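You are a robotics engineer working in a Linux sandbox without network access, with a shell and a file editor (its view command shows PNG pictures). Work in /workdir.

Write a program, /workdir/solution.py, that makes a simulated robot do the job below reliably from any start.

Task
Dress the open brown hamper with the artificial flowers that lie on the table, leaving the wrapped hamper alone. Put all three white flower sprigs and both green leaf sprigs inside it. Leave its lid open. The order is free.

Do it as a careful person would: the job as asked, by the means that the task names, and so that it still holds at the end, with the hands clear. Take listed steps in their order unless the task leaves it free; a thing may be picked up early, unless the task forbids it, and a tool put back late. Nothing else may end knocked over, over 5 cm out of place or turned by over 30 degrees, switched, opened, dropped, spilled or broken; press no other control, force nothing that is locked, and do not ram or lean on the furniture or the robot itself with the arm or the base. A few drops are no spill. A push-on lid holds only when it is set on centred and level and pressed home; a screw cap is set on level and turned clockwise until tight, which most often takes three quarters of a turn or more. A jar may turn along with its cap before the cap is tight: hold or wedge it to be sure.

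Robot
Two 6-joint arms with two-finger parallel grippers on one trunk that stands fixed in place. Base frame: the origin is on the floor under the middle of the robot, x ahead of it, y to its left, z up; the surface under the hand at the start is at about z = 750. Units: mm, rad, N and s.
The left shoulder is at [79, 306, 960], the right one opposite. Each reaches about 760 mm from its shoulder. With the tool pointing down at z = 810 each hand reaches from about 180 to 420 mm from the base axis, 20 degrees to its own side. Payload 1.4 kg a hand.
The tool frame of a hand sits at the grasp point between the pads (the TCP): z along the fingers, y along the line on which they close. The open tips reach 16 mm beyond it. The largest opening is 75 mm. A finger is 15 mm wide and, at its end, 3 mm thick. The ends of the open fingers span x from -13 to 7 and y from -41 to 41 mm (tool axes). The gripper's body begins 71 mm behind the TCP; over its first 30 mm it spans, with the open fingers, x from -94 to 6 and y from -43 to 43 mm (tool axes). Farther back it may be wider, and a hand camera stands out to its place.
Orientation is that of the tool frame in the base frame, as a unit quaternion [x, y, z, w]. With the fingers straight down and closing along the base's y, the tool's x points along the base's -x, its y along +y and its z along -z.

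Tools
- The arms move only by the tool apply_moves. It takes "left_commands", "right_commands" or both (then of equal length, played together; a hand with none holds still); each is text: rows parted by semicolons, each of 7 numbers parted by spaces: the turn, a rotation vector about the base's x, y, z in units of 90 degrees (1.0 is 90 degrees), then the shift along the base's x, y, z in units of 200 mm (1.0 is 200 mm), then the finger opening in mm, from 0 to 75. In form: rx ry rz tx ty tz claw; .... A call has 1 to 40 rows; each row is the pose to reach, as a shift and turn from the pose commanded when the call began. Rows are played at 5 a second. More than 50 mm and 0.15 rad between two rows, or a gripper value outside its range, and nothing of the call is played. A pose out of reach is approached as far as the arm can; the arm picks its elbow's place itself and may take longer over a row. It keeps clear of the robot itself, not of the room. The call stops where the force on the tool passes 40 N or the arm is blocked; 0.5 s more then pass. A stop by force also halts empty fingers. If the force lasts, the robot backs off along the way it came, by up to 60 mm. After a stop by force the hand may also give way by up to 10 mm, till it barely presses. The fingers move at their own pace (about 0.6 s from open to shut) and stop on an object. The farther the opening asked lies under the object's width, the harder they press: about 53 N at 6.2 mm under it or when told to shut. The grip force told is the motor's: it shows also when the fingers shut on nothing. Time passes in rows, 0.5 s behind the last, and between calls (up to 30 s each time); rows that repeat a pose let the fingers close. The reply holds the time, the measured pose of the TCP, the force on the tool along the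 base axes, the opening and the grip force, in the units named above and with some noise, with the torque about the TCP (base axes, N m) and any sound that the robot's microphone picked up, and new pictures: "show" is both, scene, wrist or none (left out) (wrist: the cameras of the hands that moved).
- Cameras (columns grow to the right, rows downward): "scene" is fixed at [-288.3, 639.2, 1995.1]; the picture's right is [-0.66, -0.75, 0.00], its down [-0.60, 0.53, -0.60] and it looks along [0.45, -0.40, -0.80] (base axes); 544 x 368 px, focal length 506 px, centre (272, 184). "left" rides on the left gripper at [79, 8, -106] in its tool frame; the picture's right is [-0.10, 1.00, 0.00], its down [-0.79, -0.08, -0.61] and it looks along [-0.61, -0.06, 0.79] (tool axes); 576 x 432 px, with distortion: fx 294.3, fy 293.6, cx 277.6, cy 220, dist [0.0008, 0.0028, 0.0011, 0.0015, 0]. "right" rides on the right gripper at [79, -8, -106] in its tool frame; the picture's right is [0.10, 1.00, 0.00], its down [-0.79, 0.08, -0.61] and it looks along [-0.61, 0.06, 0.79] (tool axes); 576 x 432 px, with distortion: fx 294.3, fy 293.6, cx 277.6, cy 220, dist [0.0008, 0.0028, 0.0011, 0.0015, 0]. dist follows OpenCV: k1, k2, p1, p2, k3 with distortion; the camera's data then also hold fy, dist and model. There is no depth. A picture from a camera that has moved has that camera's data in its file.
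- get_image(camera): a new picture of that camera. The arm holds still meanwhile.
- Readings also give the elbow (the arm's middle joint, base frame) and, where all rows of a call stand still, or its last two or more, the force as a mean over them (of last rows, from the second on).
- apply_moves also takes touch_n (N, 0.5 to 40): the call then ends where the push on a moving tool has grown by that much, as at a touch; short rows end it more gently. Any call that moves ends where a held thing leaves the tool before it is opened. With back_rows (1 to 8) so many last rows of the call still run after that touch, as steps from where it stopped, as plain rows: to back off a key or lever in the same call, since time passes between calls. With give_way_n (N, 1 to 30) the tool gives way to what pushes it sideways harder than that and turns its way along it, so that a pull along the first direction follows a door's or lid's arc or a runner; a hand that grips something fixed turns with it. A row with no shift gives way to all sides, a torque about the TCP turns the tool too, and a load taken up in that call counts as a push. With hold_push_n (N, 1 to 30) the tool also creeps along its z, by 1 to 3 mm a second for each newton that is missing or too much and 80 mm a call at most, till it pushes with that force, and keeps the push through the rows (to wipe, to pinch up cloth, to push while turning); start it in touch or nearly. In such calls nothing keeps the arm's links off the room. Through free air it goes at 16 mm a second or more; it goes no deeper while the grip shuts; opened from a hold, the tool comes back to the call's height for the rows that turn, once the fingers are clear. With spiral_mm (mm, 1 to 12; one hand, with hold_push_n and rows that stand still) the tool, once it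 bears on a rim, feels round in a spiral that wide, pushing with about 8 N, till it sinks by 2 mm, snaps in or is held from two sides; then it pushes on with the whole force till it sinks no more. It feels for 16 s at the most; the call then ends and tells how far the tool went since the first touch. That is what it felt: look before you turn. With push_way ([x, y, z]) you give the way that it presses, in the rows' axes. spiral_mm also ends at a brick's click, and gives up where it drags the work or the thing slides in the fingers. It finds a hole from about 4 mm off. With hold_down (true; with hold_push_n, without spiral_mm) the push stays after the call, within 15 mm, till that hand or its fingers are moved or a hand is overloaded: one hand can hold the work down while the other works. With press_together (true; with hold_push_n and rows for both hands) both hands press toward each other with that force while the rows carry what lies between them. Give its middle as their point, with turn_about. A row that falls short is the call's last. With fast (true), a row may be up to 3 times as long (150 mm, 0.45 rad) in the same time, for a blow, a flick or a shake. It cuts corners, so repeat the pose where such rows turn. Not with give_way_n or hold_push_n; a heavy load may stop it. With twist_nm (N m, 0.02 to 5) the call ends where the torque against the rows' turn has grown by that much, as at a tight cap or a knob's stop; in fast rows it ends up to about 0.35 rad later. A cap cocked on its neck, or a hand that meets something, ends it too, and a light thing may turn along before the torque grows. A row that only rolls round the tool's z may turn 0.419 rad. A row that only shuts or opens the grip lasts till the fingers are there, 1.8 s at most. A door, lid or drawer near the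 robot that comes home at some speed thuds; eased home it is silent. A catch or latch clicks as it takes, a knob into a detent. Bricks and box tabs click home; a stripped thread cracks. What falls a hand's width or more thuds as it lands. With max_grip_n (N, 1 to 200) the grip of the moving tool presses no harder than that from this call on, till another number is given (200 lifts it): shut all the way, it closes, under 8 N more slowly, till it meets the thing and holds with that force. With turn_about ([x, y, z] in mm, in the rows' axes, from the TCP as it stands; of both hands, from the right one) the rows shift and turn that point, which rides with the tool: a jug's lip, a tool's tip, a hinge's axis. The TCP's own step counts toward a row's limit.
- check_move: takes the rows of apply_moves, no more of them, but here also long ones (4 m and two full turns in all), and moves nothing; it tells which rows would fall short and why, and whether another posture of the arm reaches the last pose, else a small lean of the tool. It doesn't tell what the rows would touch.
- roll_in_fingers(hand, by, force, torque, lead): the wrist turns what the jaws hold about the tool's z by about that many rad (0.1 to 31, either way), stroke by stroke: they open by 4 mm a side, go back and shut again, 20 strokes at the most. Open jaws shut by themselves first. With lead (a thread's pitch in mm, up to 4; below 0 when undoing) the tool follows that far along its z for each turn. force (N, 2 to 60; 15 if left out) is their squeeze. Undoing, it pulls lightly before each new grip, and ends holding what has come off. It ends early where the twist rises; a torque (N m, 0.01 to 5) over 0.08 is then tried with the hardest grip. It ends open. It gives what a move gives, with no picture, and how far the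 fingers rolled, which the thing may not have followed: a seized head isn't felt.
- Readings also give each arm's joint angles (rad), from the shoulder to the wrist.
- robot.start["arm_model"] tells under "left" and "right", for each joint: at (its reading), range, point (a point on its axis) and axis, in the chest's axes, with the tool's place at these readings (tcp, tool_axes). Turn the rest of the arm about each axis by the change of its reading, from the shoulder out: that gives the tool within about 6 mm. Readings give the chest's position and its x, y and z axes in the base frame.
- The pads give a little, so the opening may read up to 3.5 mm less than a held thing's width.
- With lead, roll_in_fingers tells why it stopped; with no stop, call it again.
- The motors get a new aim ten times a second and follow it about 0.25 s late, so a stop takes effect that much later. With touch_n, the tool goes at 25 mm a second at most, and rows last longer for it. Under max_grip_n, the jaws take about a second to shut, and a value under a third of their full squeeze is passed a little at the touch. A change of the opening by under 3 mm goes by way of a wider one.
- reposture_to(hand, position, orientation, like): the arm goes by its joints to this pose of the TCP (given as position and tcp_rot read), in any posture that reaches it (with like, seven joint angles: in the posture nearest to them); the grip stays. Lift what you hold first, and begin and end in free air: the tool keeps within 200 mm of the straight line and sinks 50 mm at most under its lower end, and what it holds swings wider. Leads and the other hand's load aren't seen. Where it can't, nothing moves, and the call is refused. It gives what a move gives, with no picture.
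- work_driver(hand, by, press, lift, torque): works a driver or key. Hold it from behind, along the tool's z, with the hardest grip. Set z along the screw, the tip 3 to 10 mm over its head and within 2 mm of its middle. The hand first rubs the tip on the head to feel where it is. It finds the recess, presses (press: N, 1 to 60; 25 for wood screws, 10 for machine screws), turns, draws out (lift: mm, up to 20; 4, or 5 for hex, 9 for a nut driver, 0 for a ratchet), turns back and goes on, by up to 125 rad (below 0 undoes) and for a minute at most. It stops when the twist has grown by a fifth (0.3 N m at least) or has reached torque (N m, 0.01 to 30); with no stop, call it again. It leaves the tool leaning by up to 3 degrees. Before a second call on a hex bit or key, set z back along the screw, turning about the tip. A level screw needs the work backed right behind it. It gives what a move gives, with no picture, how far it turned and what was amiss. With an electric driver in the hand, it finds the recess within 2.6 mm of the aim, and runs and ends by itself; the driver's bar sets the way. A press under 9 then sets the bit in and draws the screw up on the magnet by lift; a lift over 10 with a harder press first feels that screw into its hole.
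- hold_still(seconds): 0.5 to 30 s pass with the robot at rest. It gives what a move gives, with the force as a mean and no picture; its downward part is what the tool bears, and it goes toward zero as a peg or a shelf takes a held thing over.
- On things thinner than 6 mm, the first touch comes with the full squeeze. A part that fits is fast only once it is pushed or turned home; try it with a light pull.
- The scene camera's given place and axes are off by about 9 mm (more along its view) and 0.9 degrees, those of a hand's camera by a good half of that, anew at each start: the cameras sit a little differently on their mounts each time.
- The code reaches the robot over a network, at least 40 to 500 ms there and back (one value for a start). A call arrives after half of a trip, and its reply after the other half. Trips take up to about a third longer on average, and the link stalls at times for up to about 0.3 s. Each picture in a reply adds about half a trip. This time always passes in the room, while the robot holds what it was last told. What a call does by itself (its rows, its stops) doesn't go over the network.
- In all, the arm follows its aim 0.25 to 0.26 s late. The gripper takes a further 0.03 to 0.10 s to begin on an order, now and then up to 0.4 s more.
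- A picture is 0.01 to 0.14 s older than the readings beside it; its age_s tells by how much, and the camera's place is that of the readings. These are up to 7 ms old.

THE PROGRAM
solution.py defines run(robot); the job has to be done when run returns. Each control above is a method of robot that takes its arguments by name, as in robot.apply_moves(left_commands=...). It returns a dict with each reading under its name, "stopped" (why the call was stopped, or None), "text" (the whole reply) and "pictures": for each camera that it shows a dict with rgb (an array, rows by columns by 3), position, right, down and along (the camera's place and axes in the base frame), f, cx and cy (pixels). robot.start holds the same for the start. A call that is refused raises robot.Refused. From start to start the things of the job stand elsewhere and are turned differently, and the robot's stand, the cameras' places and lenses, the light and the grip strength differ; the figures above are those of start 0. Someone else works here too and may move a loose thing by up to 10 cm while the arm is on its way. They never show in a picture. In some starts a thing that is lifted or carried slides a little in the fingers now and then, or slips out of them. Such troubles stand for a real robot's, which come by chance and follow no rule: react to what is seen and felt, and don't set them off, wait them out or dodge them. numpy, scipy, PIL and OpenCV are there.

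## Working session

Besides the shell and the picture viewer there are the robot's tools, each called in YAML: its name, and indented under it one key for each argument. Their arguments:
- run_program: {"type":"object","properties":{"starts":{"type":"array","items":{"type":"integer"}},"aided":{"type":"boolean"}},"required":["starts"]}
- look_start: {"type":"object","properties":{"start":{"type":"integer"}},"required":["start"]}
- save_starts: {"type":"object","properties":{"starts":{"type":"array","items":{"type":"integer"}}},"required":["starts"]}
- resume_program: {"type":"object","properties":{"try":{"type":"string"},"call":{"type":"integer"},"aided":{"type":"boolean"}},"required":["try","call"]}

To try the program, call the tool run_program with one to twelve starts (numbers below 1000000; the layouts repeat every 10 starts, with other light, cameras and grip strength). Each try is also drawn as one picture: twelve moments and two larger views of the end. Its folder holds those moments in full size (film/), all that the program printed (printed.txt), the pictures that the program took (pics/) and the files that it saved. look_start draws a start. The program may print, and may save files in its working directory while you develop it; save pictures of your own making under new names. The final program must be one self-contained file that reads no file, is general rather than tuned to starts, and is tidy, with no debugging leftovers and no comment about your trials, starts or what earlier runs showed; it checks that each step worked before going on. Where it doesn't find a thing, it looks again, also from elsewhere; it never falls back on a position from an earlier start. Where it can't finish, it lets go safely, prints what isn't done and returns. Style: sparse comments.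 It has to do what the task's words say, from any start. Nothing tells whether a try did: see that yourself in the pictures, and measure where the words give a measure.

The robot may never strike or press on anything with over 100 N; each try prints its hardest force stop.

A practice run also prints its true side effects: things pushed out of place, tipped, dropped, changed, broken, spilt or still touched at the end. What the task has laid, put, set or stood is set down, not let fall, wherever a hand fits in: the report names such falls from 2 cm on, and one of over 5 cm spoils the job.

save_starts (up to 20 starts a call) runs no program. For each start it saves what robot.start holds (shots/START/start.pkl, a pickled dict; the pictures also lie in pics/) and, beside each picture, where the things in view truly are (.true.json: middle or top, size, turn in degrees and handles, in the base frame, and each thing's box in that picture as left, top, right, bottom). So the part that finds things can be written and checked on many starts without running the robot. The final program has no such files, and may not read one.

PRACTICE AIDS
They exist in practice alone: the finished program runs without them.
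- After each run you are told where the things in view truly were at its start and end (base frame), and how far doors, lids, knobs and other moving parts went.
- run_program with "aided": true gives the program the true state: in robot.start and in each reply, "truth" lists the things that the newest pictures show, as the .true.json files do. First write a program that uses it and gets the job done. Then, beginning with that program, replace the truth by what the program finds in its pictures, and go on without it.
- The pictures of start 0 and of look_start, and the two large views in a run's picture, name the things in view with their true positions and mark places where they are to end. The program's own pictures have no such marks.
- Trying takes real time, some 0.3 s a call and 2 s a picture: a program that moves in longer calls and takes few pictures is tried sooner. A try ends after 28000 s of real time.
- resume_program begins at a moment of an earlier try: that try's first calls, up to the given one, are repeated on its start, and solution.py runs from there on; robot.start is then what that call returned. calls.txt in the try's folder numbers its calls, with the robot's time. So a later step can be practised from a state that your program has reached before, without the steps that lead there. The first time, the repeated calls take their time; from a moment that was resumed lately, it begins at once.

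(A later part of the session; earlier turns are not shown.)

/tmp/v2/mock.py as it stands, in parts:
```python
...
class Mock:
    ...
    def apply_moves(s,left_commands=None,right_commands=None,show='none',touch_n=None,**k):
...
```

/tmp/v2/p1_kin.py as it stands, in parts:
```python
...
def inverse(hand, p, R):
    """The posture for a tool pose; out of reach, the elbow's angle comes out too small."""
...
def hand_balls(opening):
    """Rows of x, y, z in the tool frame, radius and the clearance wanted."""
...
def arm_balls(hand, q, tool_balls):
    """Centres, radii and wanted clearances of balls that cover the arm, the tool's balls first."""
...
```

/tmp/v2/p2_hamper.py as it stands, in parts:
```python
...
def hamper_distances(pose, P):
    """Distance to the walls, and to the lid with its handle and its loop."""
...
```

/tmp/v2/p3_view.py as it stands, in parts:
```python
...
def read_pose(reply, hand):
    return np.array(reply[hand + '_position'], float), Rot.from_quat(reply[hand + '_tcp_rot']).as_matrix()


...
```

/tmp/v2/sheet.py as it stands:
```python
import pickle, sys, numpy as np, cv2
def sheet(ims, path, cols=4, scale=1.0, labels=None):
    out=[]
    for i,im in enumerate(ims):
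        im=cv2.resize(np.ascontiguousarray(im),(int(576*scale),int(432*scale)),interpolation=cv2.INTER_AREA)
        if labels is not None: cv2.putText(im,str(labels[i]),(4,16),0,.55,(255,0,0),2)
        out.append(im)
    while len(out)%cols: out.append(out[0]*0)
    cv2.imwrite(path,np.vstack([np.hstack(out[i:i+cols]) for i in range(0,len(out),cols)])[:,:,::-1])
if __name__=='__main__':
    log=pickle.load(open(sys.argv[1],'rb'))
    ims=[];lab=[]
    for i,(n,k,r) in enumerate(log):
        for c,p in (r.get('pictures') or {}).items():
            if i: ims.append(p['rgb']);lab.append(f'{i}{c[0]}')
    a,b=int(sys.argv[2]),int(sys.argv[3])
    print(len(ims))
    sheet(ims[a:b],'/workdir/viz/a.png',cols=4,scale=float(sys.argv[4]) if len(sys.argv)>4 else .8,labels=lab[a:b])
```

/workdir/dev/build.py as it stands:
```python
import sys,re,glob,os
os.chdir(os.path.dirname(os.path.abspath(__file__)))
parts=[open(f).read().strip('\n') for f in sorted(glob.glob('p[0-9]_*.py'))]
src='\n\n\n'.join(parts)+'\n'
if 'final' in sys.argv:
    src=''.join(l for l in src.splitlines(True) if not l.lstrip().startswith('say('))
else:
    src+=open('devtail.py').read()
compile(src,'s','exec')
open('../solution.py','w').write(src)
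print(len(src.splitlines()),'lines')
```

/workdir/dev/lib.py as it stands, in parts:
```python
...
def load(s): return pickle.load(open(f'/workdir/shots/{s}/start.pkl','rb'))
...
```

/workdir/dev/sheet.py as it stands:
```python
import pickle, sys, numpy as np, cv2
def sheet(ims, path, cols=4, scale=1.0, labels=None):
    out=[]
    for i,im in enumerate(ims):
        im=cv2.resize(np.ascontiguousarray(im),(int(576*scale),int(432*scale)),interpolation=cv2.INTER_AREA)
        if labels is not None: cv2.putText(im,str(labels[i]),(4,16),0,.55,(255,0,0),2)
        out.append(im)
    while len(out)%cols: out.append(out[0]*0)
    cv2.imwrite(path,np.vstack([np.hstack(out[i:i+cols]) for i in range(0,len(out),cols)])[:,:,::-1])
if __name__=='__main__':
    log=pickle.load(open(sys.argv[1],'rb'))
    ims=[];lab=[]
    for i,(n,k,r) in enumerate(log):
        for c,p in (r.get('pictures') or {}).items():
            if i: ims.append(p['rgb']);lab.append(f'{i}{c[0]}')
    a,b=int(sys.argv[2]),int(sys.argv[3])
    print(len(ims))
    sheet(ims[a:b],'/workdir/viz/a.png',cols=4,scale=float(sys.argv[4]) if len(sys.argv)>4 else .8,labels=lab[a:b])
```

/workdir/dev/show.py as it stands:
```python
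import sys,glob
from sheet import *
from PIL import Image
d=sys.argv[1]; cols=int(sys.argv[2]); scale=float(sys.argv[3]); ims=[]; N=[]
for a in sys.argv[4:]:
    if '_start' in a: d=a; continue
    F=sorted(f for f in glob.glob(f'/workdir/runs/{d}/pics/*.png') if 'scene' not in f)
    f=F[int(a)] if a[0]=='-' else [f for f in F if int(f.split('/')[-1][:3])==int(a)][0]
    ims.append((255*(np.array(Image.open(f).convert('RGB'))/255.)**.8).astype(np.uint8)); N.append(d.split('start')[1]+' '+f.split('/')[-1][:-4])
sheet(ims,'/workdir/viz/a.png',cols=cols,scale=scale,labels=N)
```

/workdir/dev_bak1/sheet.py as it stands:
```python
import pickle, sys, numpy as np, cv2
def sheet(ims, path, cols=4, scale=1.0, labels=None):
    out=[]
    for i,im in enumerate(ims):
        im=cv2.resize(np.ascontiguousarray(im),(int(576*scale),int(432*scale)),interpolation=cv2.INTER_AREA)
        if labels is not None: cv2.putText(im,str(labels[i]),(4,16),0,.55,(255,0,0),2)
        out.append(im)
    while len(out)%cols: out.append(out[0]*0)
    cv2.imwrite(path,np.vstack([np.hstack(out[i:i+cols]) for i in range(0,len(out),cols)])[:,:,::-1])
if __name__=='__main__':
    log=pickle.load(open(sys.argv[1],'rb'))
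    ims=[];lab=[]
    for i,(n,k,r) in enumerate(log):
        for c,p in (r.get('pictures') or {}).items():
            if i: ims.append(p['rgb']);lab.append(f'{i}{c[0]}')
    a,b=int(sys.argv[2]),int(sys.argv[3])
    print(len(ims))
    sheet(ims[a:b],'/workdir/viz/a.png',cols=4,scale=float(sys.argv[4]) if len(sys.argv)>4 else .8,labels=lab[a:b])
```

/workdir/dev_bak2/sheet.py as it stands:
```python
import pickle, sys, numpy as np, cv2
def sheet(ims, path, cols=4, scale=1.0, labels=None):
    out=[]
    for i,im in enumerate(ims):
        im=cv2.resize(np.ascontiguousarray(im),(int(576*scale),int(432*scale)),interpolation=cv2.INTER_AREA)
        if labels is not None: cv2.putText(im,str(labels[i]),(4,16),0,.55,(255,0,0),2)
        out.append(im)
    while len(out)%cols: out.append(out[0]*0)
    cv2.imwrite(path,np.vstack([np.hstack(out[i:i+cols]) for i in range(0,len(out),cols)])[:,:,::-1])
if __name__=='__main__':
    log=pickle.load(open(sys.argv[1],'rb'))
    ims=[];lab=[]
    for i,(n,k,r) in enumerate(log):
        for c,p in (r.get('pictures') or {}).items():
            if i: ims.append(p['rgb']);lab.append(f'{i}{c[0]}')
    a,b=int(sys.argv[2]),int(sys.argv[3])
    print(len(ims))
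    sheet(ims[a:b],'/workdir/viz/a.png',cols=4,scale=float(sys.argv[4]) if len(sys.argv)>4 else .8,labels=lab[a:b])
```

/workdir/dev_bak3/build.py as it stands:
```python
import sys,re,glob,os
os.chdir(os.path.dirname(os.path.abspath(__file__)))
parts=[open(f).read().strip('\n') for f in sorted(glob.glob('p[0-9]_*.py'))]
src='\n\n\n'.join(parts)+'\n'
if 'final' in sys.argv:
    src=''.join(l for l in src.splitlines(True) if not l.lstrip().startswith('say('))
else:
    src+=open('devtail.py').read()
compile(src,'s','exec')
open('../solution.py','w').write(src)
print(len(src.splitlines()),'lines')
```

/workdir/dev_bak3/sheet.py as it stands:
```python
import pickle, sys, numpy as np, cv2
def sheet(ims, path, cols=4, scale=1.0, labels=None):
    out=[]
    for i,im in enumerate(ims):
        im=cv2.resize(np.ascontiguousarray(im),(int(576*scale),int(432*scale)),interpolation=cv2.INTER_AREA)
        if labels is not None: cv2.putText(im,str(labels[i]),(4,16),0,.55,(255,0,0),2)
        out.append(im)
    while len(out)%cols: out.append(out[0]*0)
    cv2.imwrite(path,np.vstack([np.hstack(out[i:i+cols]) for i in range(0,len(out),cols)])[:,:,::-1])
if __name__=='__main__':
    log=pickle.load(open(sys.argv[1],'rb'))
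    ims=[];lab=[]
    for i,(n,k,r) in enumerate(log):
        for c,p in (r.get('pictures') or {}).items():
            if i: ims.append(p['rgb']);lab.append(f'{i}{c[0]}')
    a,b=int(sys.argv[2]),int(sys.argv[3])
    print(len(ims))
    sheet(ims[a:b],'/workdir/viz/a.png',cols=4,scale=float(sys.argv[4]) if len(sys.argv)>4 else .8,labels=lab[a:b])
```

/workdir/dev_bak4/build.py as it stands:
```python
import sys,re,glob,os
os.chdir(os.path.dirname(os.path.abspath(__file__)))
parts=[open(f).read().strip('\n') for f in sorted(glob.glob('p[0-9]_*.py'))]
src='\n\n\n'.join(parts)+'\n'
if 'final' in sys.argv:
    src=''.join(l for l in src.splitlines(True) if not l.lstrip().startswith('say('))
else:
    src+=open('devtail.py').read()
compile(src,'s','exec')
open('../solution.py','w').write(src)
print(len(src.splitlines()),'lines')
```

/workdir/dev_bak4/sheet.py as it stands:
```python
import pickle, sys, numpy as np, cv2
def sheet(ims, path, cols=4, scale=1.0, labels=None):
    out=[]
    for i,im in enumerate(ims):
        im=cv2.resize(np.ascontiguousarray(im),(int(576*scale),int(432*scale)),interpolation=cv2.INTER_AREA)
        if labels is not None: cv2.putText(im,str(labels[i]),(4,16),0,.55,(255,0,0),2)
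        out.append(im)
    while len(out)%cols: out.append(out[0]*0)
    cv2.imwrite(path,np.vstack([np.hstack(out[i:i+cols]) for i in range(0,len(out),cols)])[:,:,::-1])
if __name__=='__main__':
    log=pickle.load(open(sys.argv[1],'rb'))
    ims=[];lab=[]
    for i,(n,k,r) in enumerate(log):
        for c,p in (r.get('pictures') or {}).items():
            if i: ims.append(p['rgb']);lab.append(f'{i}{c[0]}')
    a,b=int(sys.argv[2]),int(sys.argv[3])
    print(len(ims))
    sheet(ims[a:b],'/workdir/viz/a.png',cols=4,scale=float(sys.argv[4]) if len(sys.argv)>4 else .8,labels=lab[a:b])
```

View /workdir/runs/032_start40786/film.png

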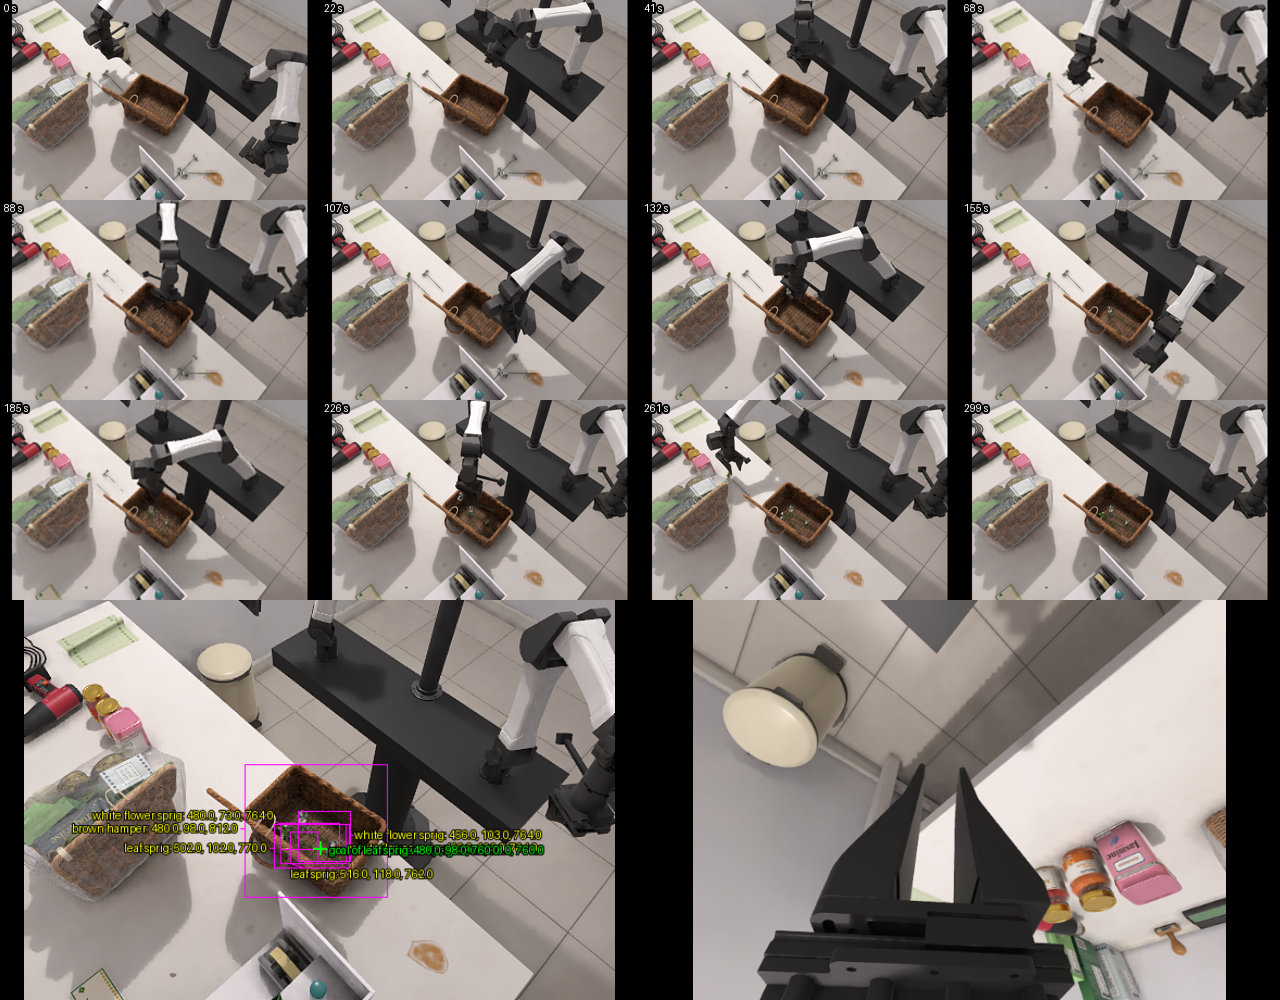

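```bash
cd /workdir/dev; python3 show.py 032_start40898 1 1.4 -1; ls ../runs/032_start40786 ../runs/032_start40786/film; ls ../runs/032_start40786/pics | grep png | tr '\n' ' '; head -30 ../runs/032_start40786/calls.txt | cut -c1-150
```

```text
../runs/032_start40786:
calls.txt
film
film.png
pics
printed.txt
solution.py

../runs/032_start40786/film:
00_0s.png
01_22s.png
02_41s.png
03_68s.png
04_88s.png
05_107s.png
06_132s.png
07_155s.png
08_185s.png
09_226s.png
10_261s.png
11_299s.png
000_left.png 000_right.png 000_scene.png 006_left.png 006_scene.png 012_right.png 012_scene.png 013_right.png 013_scene.png 014_right.png 014_scene.png 015_right.png 022_right.png 022_scene.png 028_right.png 035_left.png 035_scene.png 036_left.png 036_scene.png 037_left.png 043_left.png 043_scene.png 049_left.png 050_left.png 050_scene.png 051_left.png 051_scene.png 052_left.png 059_left.png 059_scene.png 064_left.png 069_right.png 069_scene.png 070_right.png 070_scene.png 071_right.png 076_right.png 076_scene.png 081_right.png 084_right.png 084_scene.png 086_right.png 086_scene.png 087_right.png 092_right.png 092_scene.png 097_right.png 1 7.9 s apply_moves
2 12.0 s apply_moves
3 17.2 s apply_moves
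4 21.9 s apply_moves
5 27.2 s apply_moves
6 31.0 s apply_moves
7 36.2 s apply_moves
8 40.9 s apply_moves
9 48.0 s apply_moves
10 57.7 s apply_moves
11 60.7 s apply_moves
12 63.3 s apply_moves
13 64.2 s apply_moves
14 65.7 s apply_moves
15 68.4 s apply_moves
16 76.3 s apply_moves
17 80.2 s apply_moves
18 82.3 s apply_moves
19 83.2 s apply_moves
20 84.6 s apply_moves
21 87.7 s apply_moves
22 94.0 s apply_moves
23 99.3 s apply_moves
24 103.6 s apply_moves
25 107.3 s apply_moves
26 114.4 s apply_moves
27 117.4 s apply_moves
28 120.2 s apply_moves
29 121.1 s apply_moves
30 122.7 s apply_moves
```

View /workdir/viz/a.png

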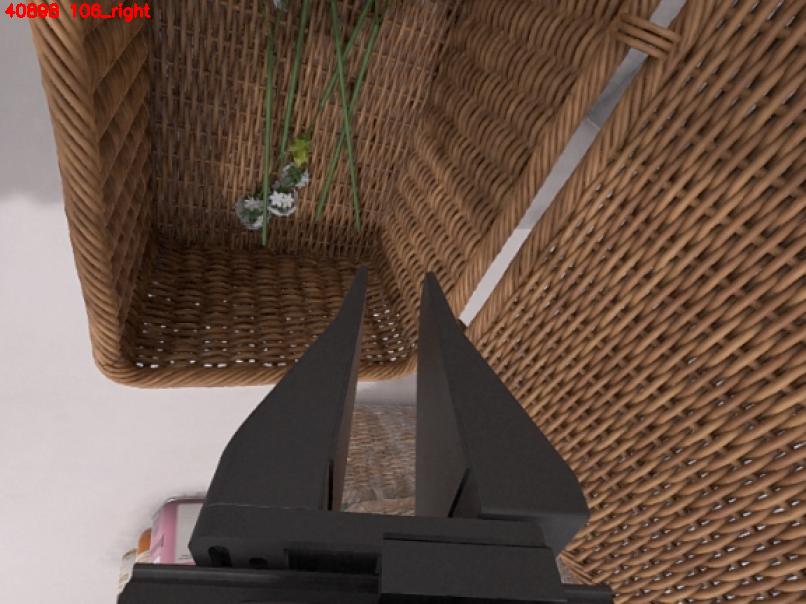

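```bash
cd /workdir/dev; python3 - <<'E'
from sheet import *
from PIL import Image
import json
d='/workdir/runs/032_start40786/pics/'
N=['012_scene','013_scene','014_scene','022_scene','012_right','013_right','014_right','015_right']
ims=[cv2.resize(np.array(Image.open(d+n+'.png').convert('RGB')),(544,400)) for n in N]
sheet(ims,'/workdir/viz/a.png',cols=4,scale=.85,labels=N)
for n in N[4:]: print(n,{k:v for k,v in json.load(open(d+n+'.json')).items() if k in('position','time','age_s')})
E
```

```text
012_right {'position': [226.7, -14.6, 1020.6], 'age_s': 0.043}
013_right {'position': [433.0, -117.8, 1056.8], 'age_s': 0.026}
014_right {'position': [387.0, -134.7, 923.0], 'age_s': 0.017}
015_right {'position': [383.7, -143.4, 871.3], 'age_s': 0.037}
```

View /workdir/viz/a.png

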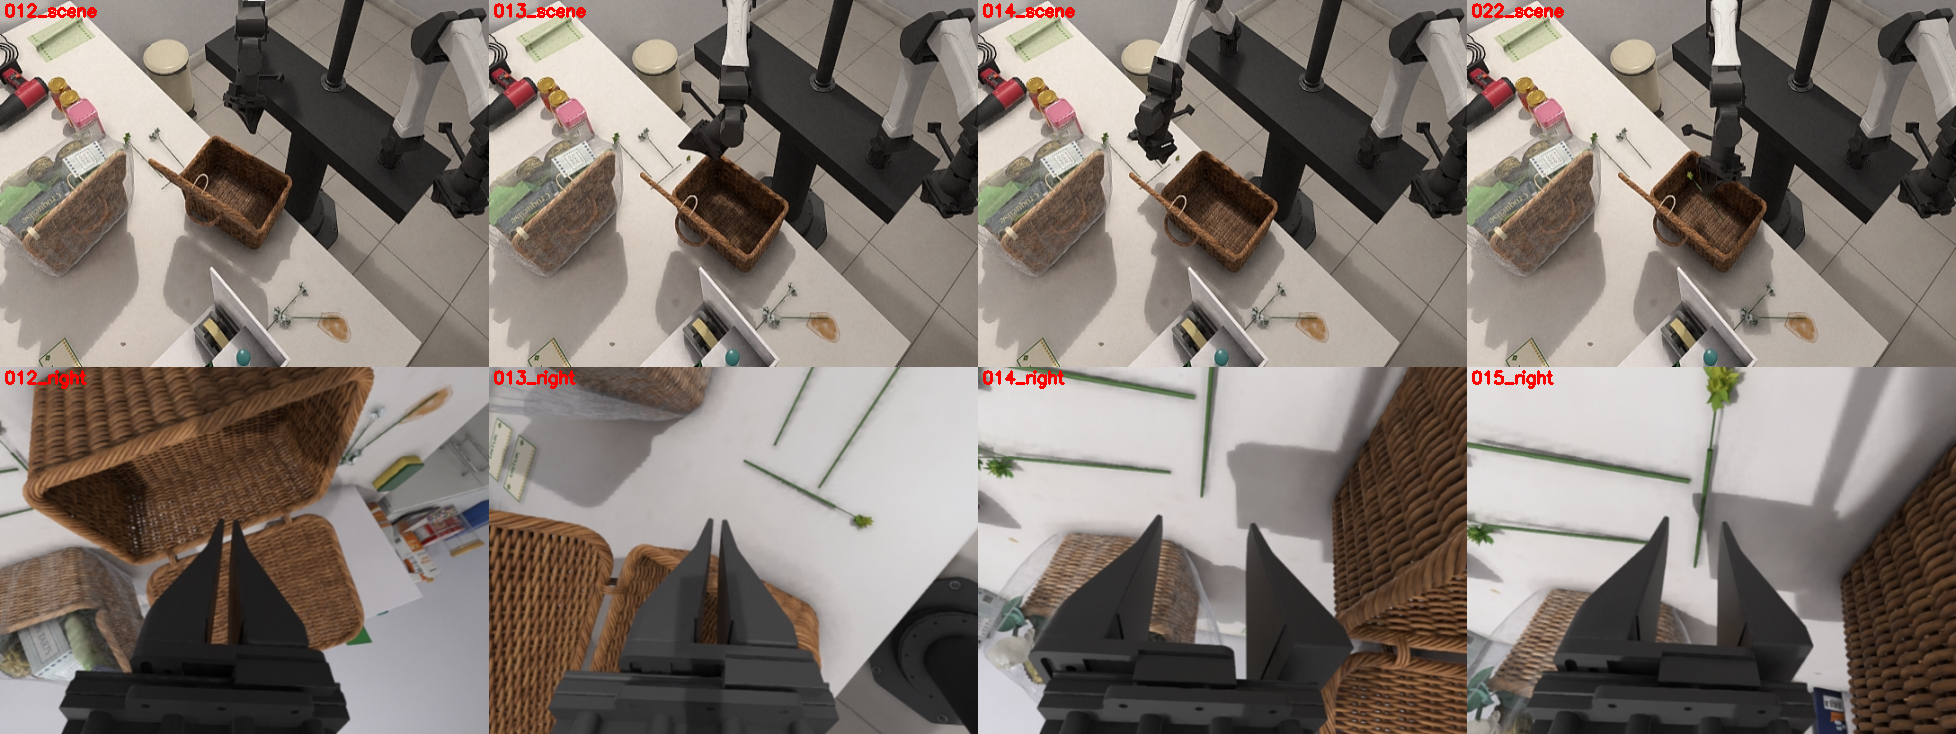

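```bash
cd /workdir/dev; cat stop40.py; cat clear.py; cat devtail.py
```

```text
class Enough(BaseException): pass
_send = Arms.send
def _counted(self, *a, **k):
    if len(REC.log) > 40: raise Enough
    return _send(self, *a, **k)
Arms.send = _counted
_run3 = run
def run(robot):
    try: _run3(robot)
    except Enough: print('stopped for diagnosis')
from lib import *
import re,os
for d in sys.argv[1:]:
    L=pickle.load(open(d+'/log.pkl','rb')); S=[l for l in open(d+'/say.txt') if '] hamper [' in l]
    st={}
    for l in S:
        v=np.array([float(x) for x in re.findall(r'-?\d+\.?\d*',l.split('hamper')[1])]); st[int(l[1:].split()[0])]=dict(pose=v[:3]*[1,1,1/57.3],left=np.radians(v[4:10]),right=np.radians(v[10:16]))
    aim={h:read_pose(L[0][2],h) for h in HANDS}; out=[]
    for i,(n,k,r) in enumerate(L):
        for h in HANDS:
            t=k.get(h+'_commands')
            if not t: continue
            R=np.array([[float(v) for v in x.split()] for x in t.split(';')]); p=aim[h][0]+R[:,3:6]*200; A=Rot.from_rotvec(R[:,:3]*np.pi/2).as_matrix()@aim[h][1]
            aim[h]=read_pose(r,h) if r['stopped'] else (p[-1],A[-1]); c=st[min([j for j in st if j>=i] or [max(st)])]
            C,rad,_=arm_balls(h,inverse(h,p,A)+c[h],hand_balls(R[-1,6])); w,l=hamper_distances(c['pose'],C); g=l-rad; j,b=np.unravel_index(g.argmin(),g.shape)
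            if g.min()<float(os.environ.get("LIM",25)) and i<int(os.environ.get("UPTO",999)): out.append(f'{i}{h[0]}:{g.min():.0f}(row {j}/{len(R)} b{b} z{C[j,b,2]:.0f})')
    print(d[-14:],' '.join(out))


import pickle, time, traceback
np.set_printoptions(precision=1, suppress=True, linewidth=250)
Sprig.__repr__ = lambda s: f"<{s.at((s.tail+s.head)/2)[:2].round()} a{np.degrees(s.angle)%360:.0f} L{s.head-s.tail:.0f} st{s.neck-s.tail:.0f} r{s.room}{' W' if s.whole else ''}>"
REC = None
def say(*a):
    print(f"[{len(REC.log)-1} t{REC.t:.0f}]", *a, file=open('say.txt', 'a'))
class Rec:
    def __init__(s, robot):
        s.r = robot; s.log = [('start', {}, robot.start)]; s.start = robot.start; s.Refused = robot.Refused; s.t = 0
    def __getattr__(s, n):
        f = getattr(s.r, n)
        def g(**k):
            out = f(**k); s.log.append((n, k, out)); s.t = out.get('time', s.t)
            if out.get('stopped'): say('STOP', out['stopped'][:200]); print(len(s.log)-1, out['stopped'][:130])
            if 'sound' in out.get('text', '').lower() and 'thud' in out['text']: say('SOUND thud')
            return out
        return g
_run = run
def run(robot):
    global REC
    REC = Rec(robot)
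    try:
        _run(REC)
    finally:
        pickle.dump(REC.log, open('log.pkl', 'wb'))
```

```bash
cd /workdir/dev; python3 build.py; sed 's/> 40/> 14/' stop40.py >> ../solution.py
```

```text
1470 lines
```

run_program:
  starts: [40786]
  aided: true

```text
start 40786: the program ran to its end; ended at 67 s after 14 calls; force stops 0; side effects: none; picture: runs/033_start40786/film.png
truly, at the start (base frame, mm): white flower sprig middle [528.0, 400.0, 757.0], turned 48.0 degrees; brown hamper middle [453.0, 45.0, 812.0], turned -166.0 degrees; white flower sprig middle [550.0, 352.0, 755.0], turned -90.0 degrees; white flower sprig middle [490.0, -252.0, 757.0], turned -3.0 degrees; leaf sprig middle [506.0, -150.0, 755.0], turned -90.0 degrees; leaf sprig middle [569.0, -289.0, 756.0], turned 4.0 degrees; tea tin lid middle [645.0, -470.0, 857.0], turned -90.0 degrees; tea tin middle [645.0, -470.0, 806.0], turned -90.0 degrees; lid middle [645.0, -555.0, 849.0], turned -90.0 degrees; large brocade gift tub middle [754.0, -308.0, 900.0], turned 7.0 degrees; lemon tart box middle [753.0, -254.0, 887.0], turned 5.0 degrees; sponge middle [670.0, 560.0, 766.0]; orange marmalade jar middle [645.0, -555.0, 801.0], turned -90.0 degrees; prayer mat case middle [755.0, -161.0, 954.0], turned 21.0 degrees; lid middle [645.0, -640.0, 842.0], turned -90.0 degrees; honey jar middle [645.0, -640.0, 798.0], turned -90.0 degrees
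truly, at the end (base frame, mm): white flower sprig middle [528.0, 400.0, 757.0], turned 48.0 degrees; brown hamper middle [453.0, 45.0, 812.0], turned -166.0 degrees; white flower sprig middle [550.0, 352.0, 755.0], turned -90.0 degrees; white flower sprig middle [490.0, -252.0, 757.0], turned -3.0 degrees; leaf sprig middle [506.0, -150.0, 755.0], turned -90.0 degrees; leaf sprig middle [569.0, -289.0, 756.0], turned 4.0 degrees; lemon tart box middle [753.0, -254.0, 887.0], turned 5.0 degrees; prayer mat case middle [755.0, -161.0, 954.0], turned 21.0 degrees; brown hamper lid middle [583.0, 78.0, 971.0], turned to 110.0 degrees (shut 0.0, open 110.0); large brocade gift tub middle [754.0, -308.0, 900.0], turned 7.0 degrees; florist foam block middle [831.0, -241.0, 839.0], turned -81.0 degrees; packed hamper middle [821.0, -260.0, 841.0], turned -81.0 degrees; tea tin middle [645.0, -470.0, 806.0], turned -90.0 degrees; shrink film middle [826.0, -211.0, 903.0]; tea tin lid middle [645.0, -470.0, 857.0], turned -90.0 degrees; packed hamper lid middle [818.0, -110.0, 976.0], turned to 109.5 degrees (shut 0.0, open 110.0)
truly, parts that move: brown hamper lid turns from 0 (shut) to 110 (open) degrees: 110 at the start, 110 to 110 on the way, 110 at the end; packed hamper lid turns from 0 (shut) to 110 (open) degrees: 109.5 at the start, 109.5 to 109.5 on the way, 109.5 at the end
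stopped for diagnosis
```

```bash
cd /workdir/dev; export OMP_NUM_THREADS=1; cat ../runs/033_start40786/say.txt | cut -c1-200 | grep -v "path" | head -20; cat ../runs/033_start40786/calls.txt | head -12 | tr '\n' ';'; LIM=200 python3 clear.py ../runs/033_start40786; python3 - <<'E'
from lib import *
import json
L=pickle.load(open('/workdir/runs/033_start40786/log.pkl','rb'))
for i in (8,9,10): 
    r=L[i][2]; print(i,r['right_position'],r['pictures']['right']['position'] if 'right' in r['pictures'] else None, r['right_ft_force'])
i=9; t=L[i][1]['right_commands']; R=np.array([[float(v) for v in x.split()] for x in t.split(';')]); p0,A0=read_pose(L[8][2],'right')
p=p0+R[:,3:6]*200; A=Rot.from_rotvec(R[:,:3]*np.pi/2).as_matrix()@A0
C,rad,_=arm_balls('right',inverse('right',p,A),hand_balls(4)); w,l=hamper_distances(np.array([453,45,np.radians(-166)]),C)
print(np.c_[p,(w-rad).min(1),(l-rad).min(1)].round())
E
```

```text
[0 t0] locate [447.7  21.6  -2.9] 0.5120537430047989
[0 t0] found []
[0 t0] found [<[ 574. -305.] a276 L190 st138 r22>, <[ 490. -287.] a270 L118 st75 r22>, <[ 472. -157.] a178 L92 st52 r22>]
[0 t0] look left gain 0.84 cost -16.1
[4 t23] hamper [ 461.4   36.8 -167.2] share 0.97 [array([-0.3, -0.8, -0.2, -1.7, -0.2, -1.6]), array([-0.3,  0. , -0. ,  0.2,  0.2,  0.7])]
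[4 t23] found [<[ 571. -277.] a94 L172 st147 r22>, <[ 493. -204.] a269 L50 st34 r22>, <[572. 341.] a356 L79 st42 r22>]
[4 t23] look right gain 0.83 cost -16.1
[8 t42] hamper [ 454.6   36.7 -167.4] share 0.95 [array([-0.6, -1.1, -0.2, -1.1, -0.4, -1.8]), array([-0.8,  0.1, -0.1,  1.4, -0.4, -0.7])]
[8 t42] found [<[ 522. -156.] a179 L125 st114 r22>]
[8 t42] look right gain 0.92 cost -17.5
[9 t50] hamper [ 456.3   38.5 -167. ] share 0.95 [array([-0.5, -1.1, -0.2, -1.2, -0.2, -1.9]), array([-1.1,  0.5, -0. ,  1.3,  0.2, -1.2])]
[9 t50] found [<[ 510. -154.] a179 L169 st126 r22 W>, <[ 491. -240.] a268 L154 st139 r22>, <[ 568. -235.] a272 L100 st91 r22>]
[9 t50] transfer right <[ 510. -154.] a179 L169 st126 r22 W> [93.6  1.9  3.9  5.4  1.2] cost 4.0 False 0
[11 t60] hamper [ 454.4   37.5 -166.9] share 0.90 [array([-0.6, -1.1, -0.2, -1. , -0.3, -2. ]), array([-1.1,  0.2,  0. ,  1.4,  0.7, -1.2])]
[11 t60] match 10 0.01 [64. 51. 42. 34. 38. 25. 11. 25. 32. 40. 50.]
[11 t60] again (array([-10.1,  -6.5,   0. ]), -1)
[12 t63] hamper [ 453.4   37.6 -166.8] share 0.95 [array([-0.6, -1.1, -0.2, -1. , -0.3, -2. ]), array([-1.2,  0.1, -0. ,  1.5,  0.9, -1. ])]
[12 t63] match 0 0.03 [65. 55. 47. 43. 38.  3. 32. 28. 32. 36. 41.]
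[12 t63] again (array([0. , 1.9, 0. ]), 0)
[12 t63] low [-1.1 -9.3 28.8] offset -4.5
1 8.7 s apply_moves;2 12.8 s apply_moves;3 18.1 s apply_moves;4 22.8 s apply_moves;5 28.4 s apply_moves;6 32.3 s apply_moves;7 37.4 s apply_moves;8 41.8 s apply_moves;9 49.5 s apply_moves;10 56.5 s apply_moves;11 60.3 s apply_moves;12 63.4 s apply_moves;033_start40786 4l:145(row 12/20 b9 z1131) 5l:130(row 5/17 b9 z1099) 8r:161(row 16/19 b5 z1072) 9r:63(row 25/27 b9 z919) 10r:50(row 0/15 b9 z935) 11r:46(row 12/15 b5 z936) 12r:48(row 6/8 b8 z878) 13r:43(row 3/9 b8 z861) 14r:47(row 0/1 b26 z929)
8 [359.5, -2.9, 981.3] [ 244.5  -49.6 1029.6] [0.1, -0.7, 0.7]
9 [505.9, -61.0, 936.1] [ 480.3  -97.5 1061.9] [-2.6, -2.4, 0.4]
10 [489.1, -78.8, 967.9] None [0.1, -0.4, 0.3]
[[361.  -2. 978.  88. 162.]
 [363.  -1. 972.  81. 159.]
 [365.   0. 965.  75. 156.]
 [368.   2. 959.  69. 154.]
 [371.   3. 953.  64. 151.]
 [374.   5. 948.  59. 148.]
 [378.   5. 944.  56. 145.]
 [385.   3. 943.  56. 140.]
 [391.   1. 942.  56. 135.]
 [397.  -0. 941.  58. 132.]
 [404.  -2. 940.  60. 129.]
 [410.  -2. 940.  63. 127.]
 [417.  -3. 941.  66. 125.]
 [423.  -3. 941.  70. 124.]
 [430.  -3. 942.  75. 123.]
 [438.  -6. 943.  81. 118.]
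 [447. -10. 945.  86. 111.]
 [456. -13. 947.  91. 105.]
 [464. -16. 949.  89.  99.]
 [472. -19. 951.  87.  93.]
 [480. -21. 954.  86.  87.]
 [487. -29. 951.  78.  82.]
 [493. -39. 947.  67.  77.]
 [500. -49. 943.  58.  72.]
 [505. -59. 940.  50.  68.]
 [508. -64. 938.  47.  66.]
 [508. -64. 938.  47.  66.]]
```

```bash
cd /workdir; cat > solution.py <<'E'
import numpy as np
def run(robot):
    r = robot.start
    print('from', r['right_position'])
    p0 = np.array(r['right_position'])
    goal = np.array([470., -150., 1040.])
    way = [np.array([0, 0, h]) for h in np.linspace(10, goal[2] - p0[2], 6)]
    way += [way[-1] + (goal - p0 - way[-1]) * s for s in np.linspace(.05, 1, 20)]
    r = robot.apply_moves(right_commands='; '.join('0 0 0 %.4f %.4f %.4f 4' % tuple(w / 200) for w in way), show='scene')
    print('to', r['right_position'], r['right_ft_force'], r['stopped'])
    robot.hold_still(seconds=3)
    robot.get_image(camera='scene')
E
```

```text
(no output)
```

resume_program:
  try: "032_start40786"
  call: 8

```text
start 40786: the program ran to its end; ended at 51 s after 3 calls; force stops 0; side effects: none; picture: runs/034_start40786/film.png
truly, at the start (base frame, mm): white flower sprig middle [528.0, 400.0, 757.0], turned 48.0 degrees; brown hamper middle [453.0, 45.0, 812.0], turned -166.0 degrees; white flower sprig middle [550.0, 352.0, 755.0], turned -90.0 degrees; white flower sprig middle [490.0, -252.0, 757.0], turned -3.0 degrees; leaf sprig middle [506.0, -150.0, 755.0], turned -90.0 degrees; leaf sprig middle [569.0, -289.0, 756.0], turned 4.0 degrees; tea tin lid middle [645.0, -470.0, 857.0], turned -90.0 degrees; tea tin middle [645.0, -470.0, 806.0], turned -90.0 degrees; lid middle [645.0, -555.0, 849.0], turned -90.0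 degrees; large brocade gift tub middle [754.0, -308.0, 900.0], turned 7.0 degrees; lemon tart box middle [753.0, -254.0, 887.0], turned 5.0 degrees; sponge middle [670.0, 560.0, 766.0]; orange marmalade jar middle [645.0, -555.0, 801.0], turned -90.0 degrees; prayer mat case middle [755.0, -161.0, 954.0], turned 21.0 degrees; lid middle [645.0, -640.0, 842.0], turned -90.0 degrees; honey jar middle [645.0, -640.0, 798.0], turned -90.0 degrees
truly, at the end (base frame, mm): white flower sprig middle [528.0, 400.0, 757.0], turned 48.0 degrees; brown hamper middle [453.0, 45.0, 812.0], turned -166.0 degrees; white flower sprig middle [550.0, 352.0, 755.0], turned -90.0 degrees; white flower sprig middle [490.0, -252.0, 757.0], turned -3.0 degrees; leaf sprig middle [506.0, -150.0, 755.0], turned -90.0 degrees; leaf sprig middle [569.0, -289.0, 756.0], turned 4.0 degrees; brown hamper lid middle [583.0, 78.0, 971.0], turned to 110.0 degrees (shut 0.0, open 110.0); prayer mat case middle [755.0, -161.0, 954.0], turned 21.0 degrees; lemon tart box middle [753.0, -254.0, 887.0], turned 5.0 degrees; large brocade gift tub middle [754.0, -308.0, 900.0], turned 7.0 degrees; packed hamper lid middle [818.0, -110.0, 976.0], turned to 109.5 degrees (shut 0.0, open 110.0); shrink film middle [826.0, -211.0, 903.0]; tea tin lid middle [645.0, -470.0, 857.0], turned -90.0 degrees; small brocade gift tub middle [834.0, -316.0, 908.0], turned 8.0 degrees; cocoa biscuit box middle [881.0, -186.0, 915.0], turned 2.0 degrees; tea tin middle [645.0, -470.0, 806.0], turned -90.0 degrees
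truly, parts that move: brown hamper lid turns from 0 (shut) to 110 (open) degrees: 110 at the start, 110 to 110 on the way, 110 at the end; packed hamper lid turns from 0 (shut) to 110 (open) degrees: 109.5 at the start, 109.5 to 109.5 on the way, 109.5 at the end
from [348.7, 18.1, 977.0]
to [468.2, -150.6, 1034.0] [-5.1, -0.1, -2.6] None
```

```bash
cd /workdir; cat > solution.py <<'E'
def run(robot):
    print(robot.start['text'][:900])
    robot.hold_still(seconds=.5)
E
```

```text
(no output)
```

resume_program:
  try: "032_start40786"
  call: 9

```text
start 40786: the program ran to its end; ended at 49 s after 1 calls; force stops 0; side effects: none; picture: runs/035_start40786/film.png
truly, at the start (base frame, mm): white flower sprig middle [528.0, 400.0, 757.0], turned 48.0 degrees; brown hamper middle [453.0, 45.0, 812.0], turned -166.0 degrees; white flower sprig middle [550.0, 352.0, 755.0], turned -90.0 degrees; white flower sprig middle [490.0, -252.0, 757.0], turned -3.0 degrees; leaf sprig middle [506.0, -150.0, 755.0], turned -90.0 degrees; leaf sprig middle [569.0, -289.0, 756.0], turned 4.0 degrees; tea tin lid middle [645.0, -470.0, 857.0], turned -90.0 degrees; tea tin middle [645.0, -470.0, 806.0], turned -90.0 degrees; lid middle [645.0, -555.0, 849.0], turned -90.0 degrees; large brocade gift tub middle [754.0, -308.0, 900.0], turned 7.0 degrees; lemon tart box middle [753.0, -254.0, 887.0], turned 5.0 degrees; sponge middle [670.0, 560.0, 766.0]; orange marmalade jar middle [645.0, -555.0, 801.0], turned -90.0 degrees; prayer mat case middle [755.0, -161.0, 954.0], turned 21.0 degrees; lid middle [645.0, -640.0, 842.0], turned -90.0 degrees; honey jar middle [645.0, -640.0, 798.0], turned -90.0 degrees
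truly, at the end (base frame, mm): white flower sprig middle [528.0, 400.0, 757.0], turned 48.0 degrees; brown hamper middle [480.0, 98.0, 812.0], turned -172.0 degrees; white flower sprig middle [550.0, 352.0, 755.0], turned -90.0 degrees; white flower sprig middle [490.0, -252.0, 757.0], turned -3.0 degrees; leaf sprig middle [506.0, -150.0, 755.0], turned -90.0 degrees; leaf sprig middle [569.0, -289.0, 756.0], turned 4.0 degrees; brown hamper lid middle [613.0, 116.0, 971.0], turned to 110.0 degrees (shut 0.0, open 110.0); prayer mat case middle [755.0, -161.0, 954.0], turned 21.0 degrees; lemon tart box middle [753.0, -254.0, 887.0], turned 5.0 degrees; packed hamper lid middle [818.0, -110.0, 976.0], turned to 109.5 degrees (shut 0.0, open 110.0); large brocade gift tub middle [754.0, -308.0, 900.0], turned 7.0 degrees; shrink film middle [826.0, -211.0, 903.0]; florist foam block middle [831.0, -241.0, 839.0], turned -81.0 degrees; packed hamper middle [821.0, -260.0, 841.0], turned -81.0 degrees; cocoa biscuit box middle [881.0, -186.0, 915.0], turned 2.0 degrees; small brocade gift tub middle [834.0, -316.0, 908.0], turned 8.0 degrees
truly, parts that move: brown hamper lid turns from 0 (shut) to 110 (open) degrees: 110 at the start, 110 to 110 on the way, 110 at the end; packed hamper lid turns from 0 (shut) to 110 (open) degrees: 109.5 at the start, 109.5 to 109.5 on the way, 109.5 at the end
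time: 48.0
left_position: [168.2, 456.7, 987.6]
left_tcp_rot: [-0.449, 0.893, 0.017, 0.02]
left_ft_force: [0.6, -0.7, 0.6]
left_torque: [0.06, 0.01, 0.03]
left_grip_width: 17.8
left_grasp_force: 0.0
left_joint angles: [-0.953, -0.19, 0.0, 1.96, 1.321, 1.581, -0.023]
left_elbow: [43.2, 274.9, 1219.0]
right_position: [484.4, -82.5, 938.3]
right_tcp_rot: [0.742, -0.558, 0.365, -0.073]
right_ft_force: [-2.9, -4.1, 0.0]
right_torque: [0.07, 0.03, -0.05]
right_grip_width: 4.9
right_grasp_force: 0.1
right_joint angles: [0.77, 0.62, 0.0, 1.456, 0.747, 2.276, -1.199]
right_elbow: [185.0, -178.9, 1175.2]
right joints allow a turn about the tool's z of: [3.316, -0.698]
chest position: [-0.2, -0.0, 959.9]
chest axes: [[1.0, 0.0, 0.0], [0.0, 1.0, 0.0], [0.0, 0.0, 1.0]]
```

```bash
cd /workdir; cat > solution.py <<'E'
import numpy as np
from scipy.spatial.transform import Rotation as Rot
def run(robot):
    r = robot.start
    d = np.array([484.4, -82.5, 940.]) - r['right_position']
    w = (Rot.from_quat([0.742, -0.558, 0.365, -0.073]) * Rot.from_quat(r['right_tcp_rot']).inv()).as_rotvec()
    n = 8
    for k in range(n):
        rows = [np.r_[w / (np.pi / 2), d / 200] / n * s for s in (.25, .5, .75, 1)]
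        r = robot.apply_moves(right_commands='; '.join(' '.join('%.4f' % v for v in row) + ' 4' for row in rows), show='both')
        print(k, r['time'], r['right_position'], r['right_ft_force'], r['stopped'])
E
```

```text
(no output)
```

resume_program:
  try: "032_start40786"
  call: 8

```text
start 40786: the program ran to its end; ended at 54 s after 8 calls; force stops 0; side effects: none; picture: runs/036_start40786/film.png
truly, at the start (base frame, mm): white flower sprig middle [528.0, 400.0, 757.0], turned 48.0 degrees; brown hamper middle [453.0, 45.0, 812.0], turned -166.0 degrees; white flower sprig middle [550.0, 352.0, 755.0], turned -90.0 degrees; white flower sprig middle [490.0, -252.0, 757.0], turned -3.0 degrees; leaf sprig middle [506.0, -150.0, 755.0], turned -90.0 degrees; leaf sprig middle [569.0, -289.0, 756.0], turned 4.0 degrees; tea tin lid middle [645.0, -470.0, 857.0], turned -90.0 degrees; tea tin middle [645.0, -470.0, 806.0], turned -90.0 degrees; lid middle [645.0, -555.0, 849.0], turned -90.0 degrees; large brocade gift tub middle [754.0, -308.0, 900.0], turned 7.0 degrees; lemon tart box middle [753.0, -254.0, 887.0], turned 5.0 degrees; sponge middle [670.0, 560.0, 766.0]; orange marmalade jar middle [645.0, -555.0, 801.0], turned -90.0 degrees; prayer mat case middle [755.0, -161.0, 954.0], turned 21.0 degrees; lid middle [645.0, -640.0, 842.0], turned -90.0 degrees; honey jar middle [645.0, -640.0, 798.0], turned -90.0 degrees
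truly, at the end (base frame, mm): white flower sprig middle [528.0, 400.0, 757.0], turned 48.0 degrees; brown hamper middle [480.0, 98.0, 812.0], turned -172.0 degrees; white flower sprig middle [550.0, 352.0, 755.0], turned -90.0 degrees; white flower sprig middle [490.0, -252.0, 757.0], turned -3.0 degrees; leaf sprig middle [506.0, -150.0, 755.0], turned -90.0 degrees; leaf sprig middle [569.0, -289.0, 756.0], turned 4.0 degrees; brown hamper lid middle [613.0, 116.0, 971.0], turned to 110.0 degrees (shut 0.0, open 110.0); prayer mat case middle [755.0, -161.0, 954.0], turned 21.0 degrees; lemon tart box middle [753.0, -254.0, 887.0], turned 5.0 degrees; packed hamper lid middle [818.0, -110.0, 976.0], turned to 109.5 degrees (shut 0.0, open 110.0); large brocade gift tub middle [754.0, -308.0, 900.0], turned 7.0 degrees; shrink film middle [826.0, -211.0, 903.0]; florist foam block middle [831.0, -241.0, 839.0], turned -81.0 degrees; packed hamper middle [821.0, -260.0, 841.0], turned -81.0 degrees; cocoa biscuit box middle [881.0, -186.0, 915.0], turned 2.0 degrees; small brocade gift tub middle [834.0, -316.0, 908.0], turned 8.0 degrees
truly, parts that move: brown hamper lid turns from 0 (shut) to 110 (open) degrees: 110 at the start, 110 to 110 on the way, 110 at the end; packed hamper lid turns from 0 (shut) to 110 (open) degrees: 109.5 at the start, 109.5 to 109.5 on the way, 109.5 at the end
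0 42.6 [362.8, 6.6, 967.7] [-4.9, -4.5, -2.4] None
1 44.2 [380.0, -6.2, 963.5] [-5.1, -4.7, -2.4] None
2 45.9 [398.6, -18.4, 959.8] [-6.6, -5.3, -3.2] None
3 47.5 [415.7, -31.5, 954.6] [1.9, 1.7, 0.8] None
4 49.1 [433.0, -45.4, 952.6] [0.1, -0.1, 1.7] None
5 50.7 [449.9, -57.0, 948.1] [4.8, 4.4, 1.5] None
6 52.4 [465.4, -69.5, 939.0] [0.1, -0.3, 0.8] None
7 54.1 [481.2, -80.5, 927.2] [2.8, 5.2, -0.3] None
```

```bash
cd /workdir/dev; cp final_v5.txt ../solution.py; python3 - <<'E'
from sheet import *
from PIL import Image
import glob
F=sorted(glob.glob('/workdir/runs/036_start40786/pics/*scene.png'))[-8:]
ims=[np.array(Image.open(f).convert('RGB'))[20:300,90:400] for f in F]
sheet(ims,'/workdir/viz/a.png',cols=4,scale=1.1,labels=[f.split('/')[-1] for f in F])
E
```

```text
(no output)
```

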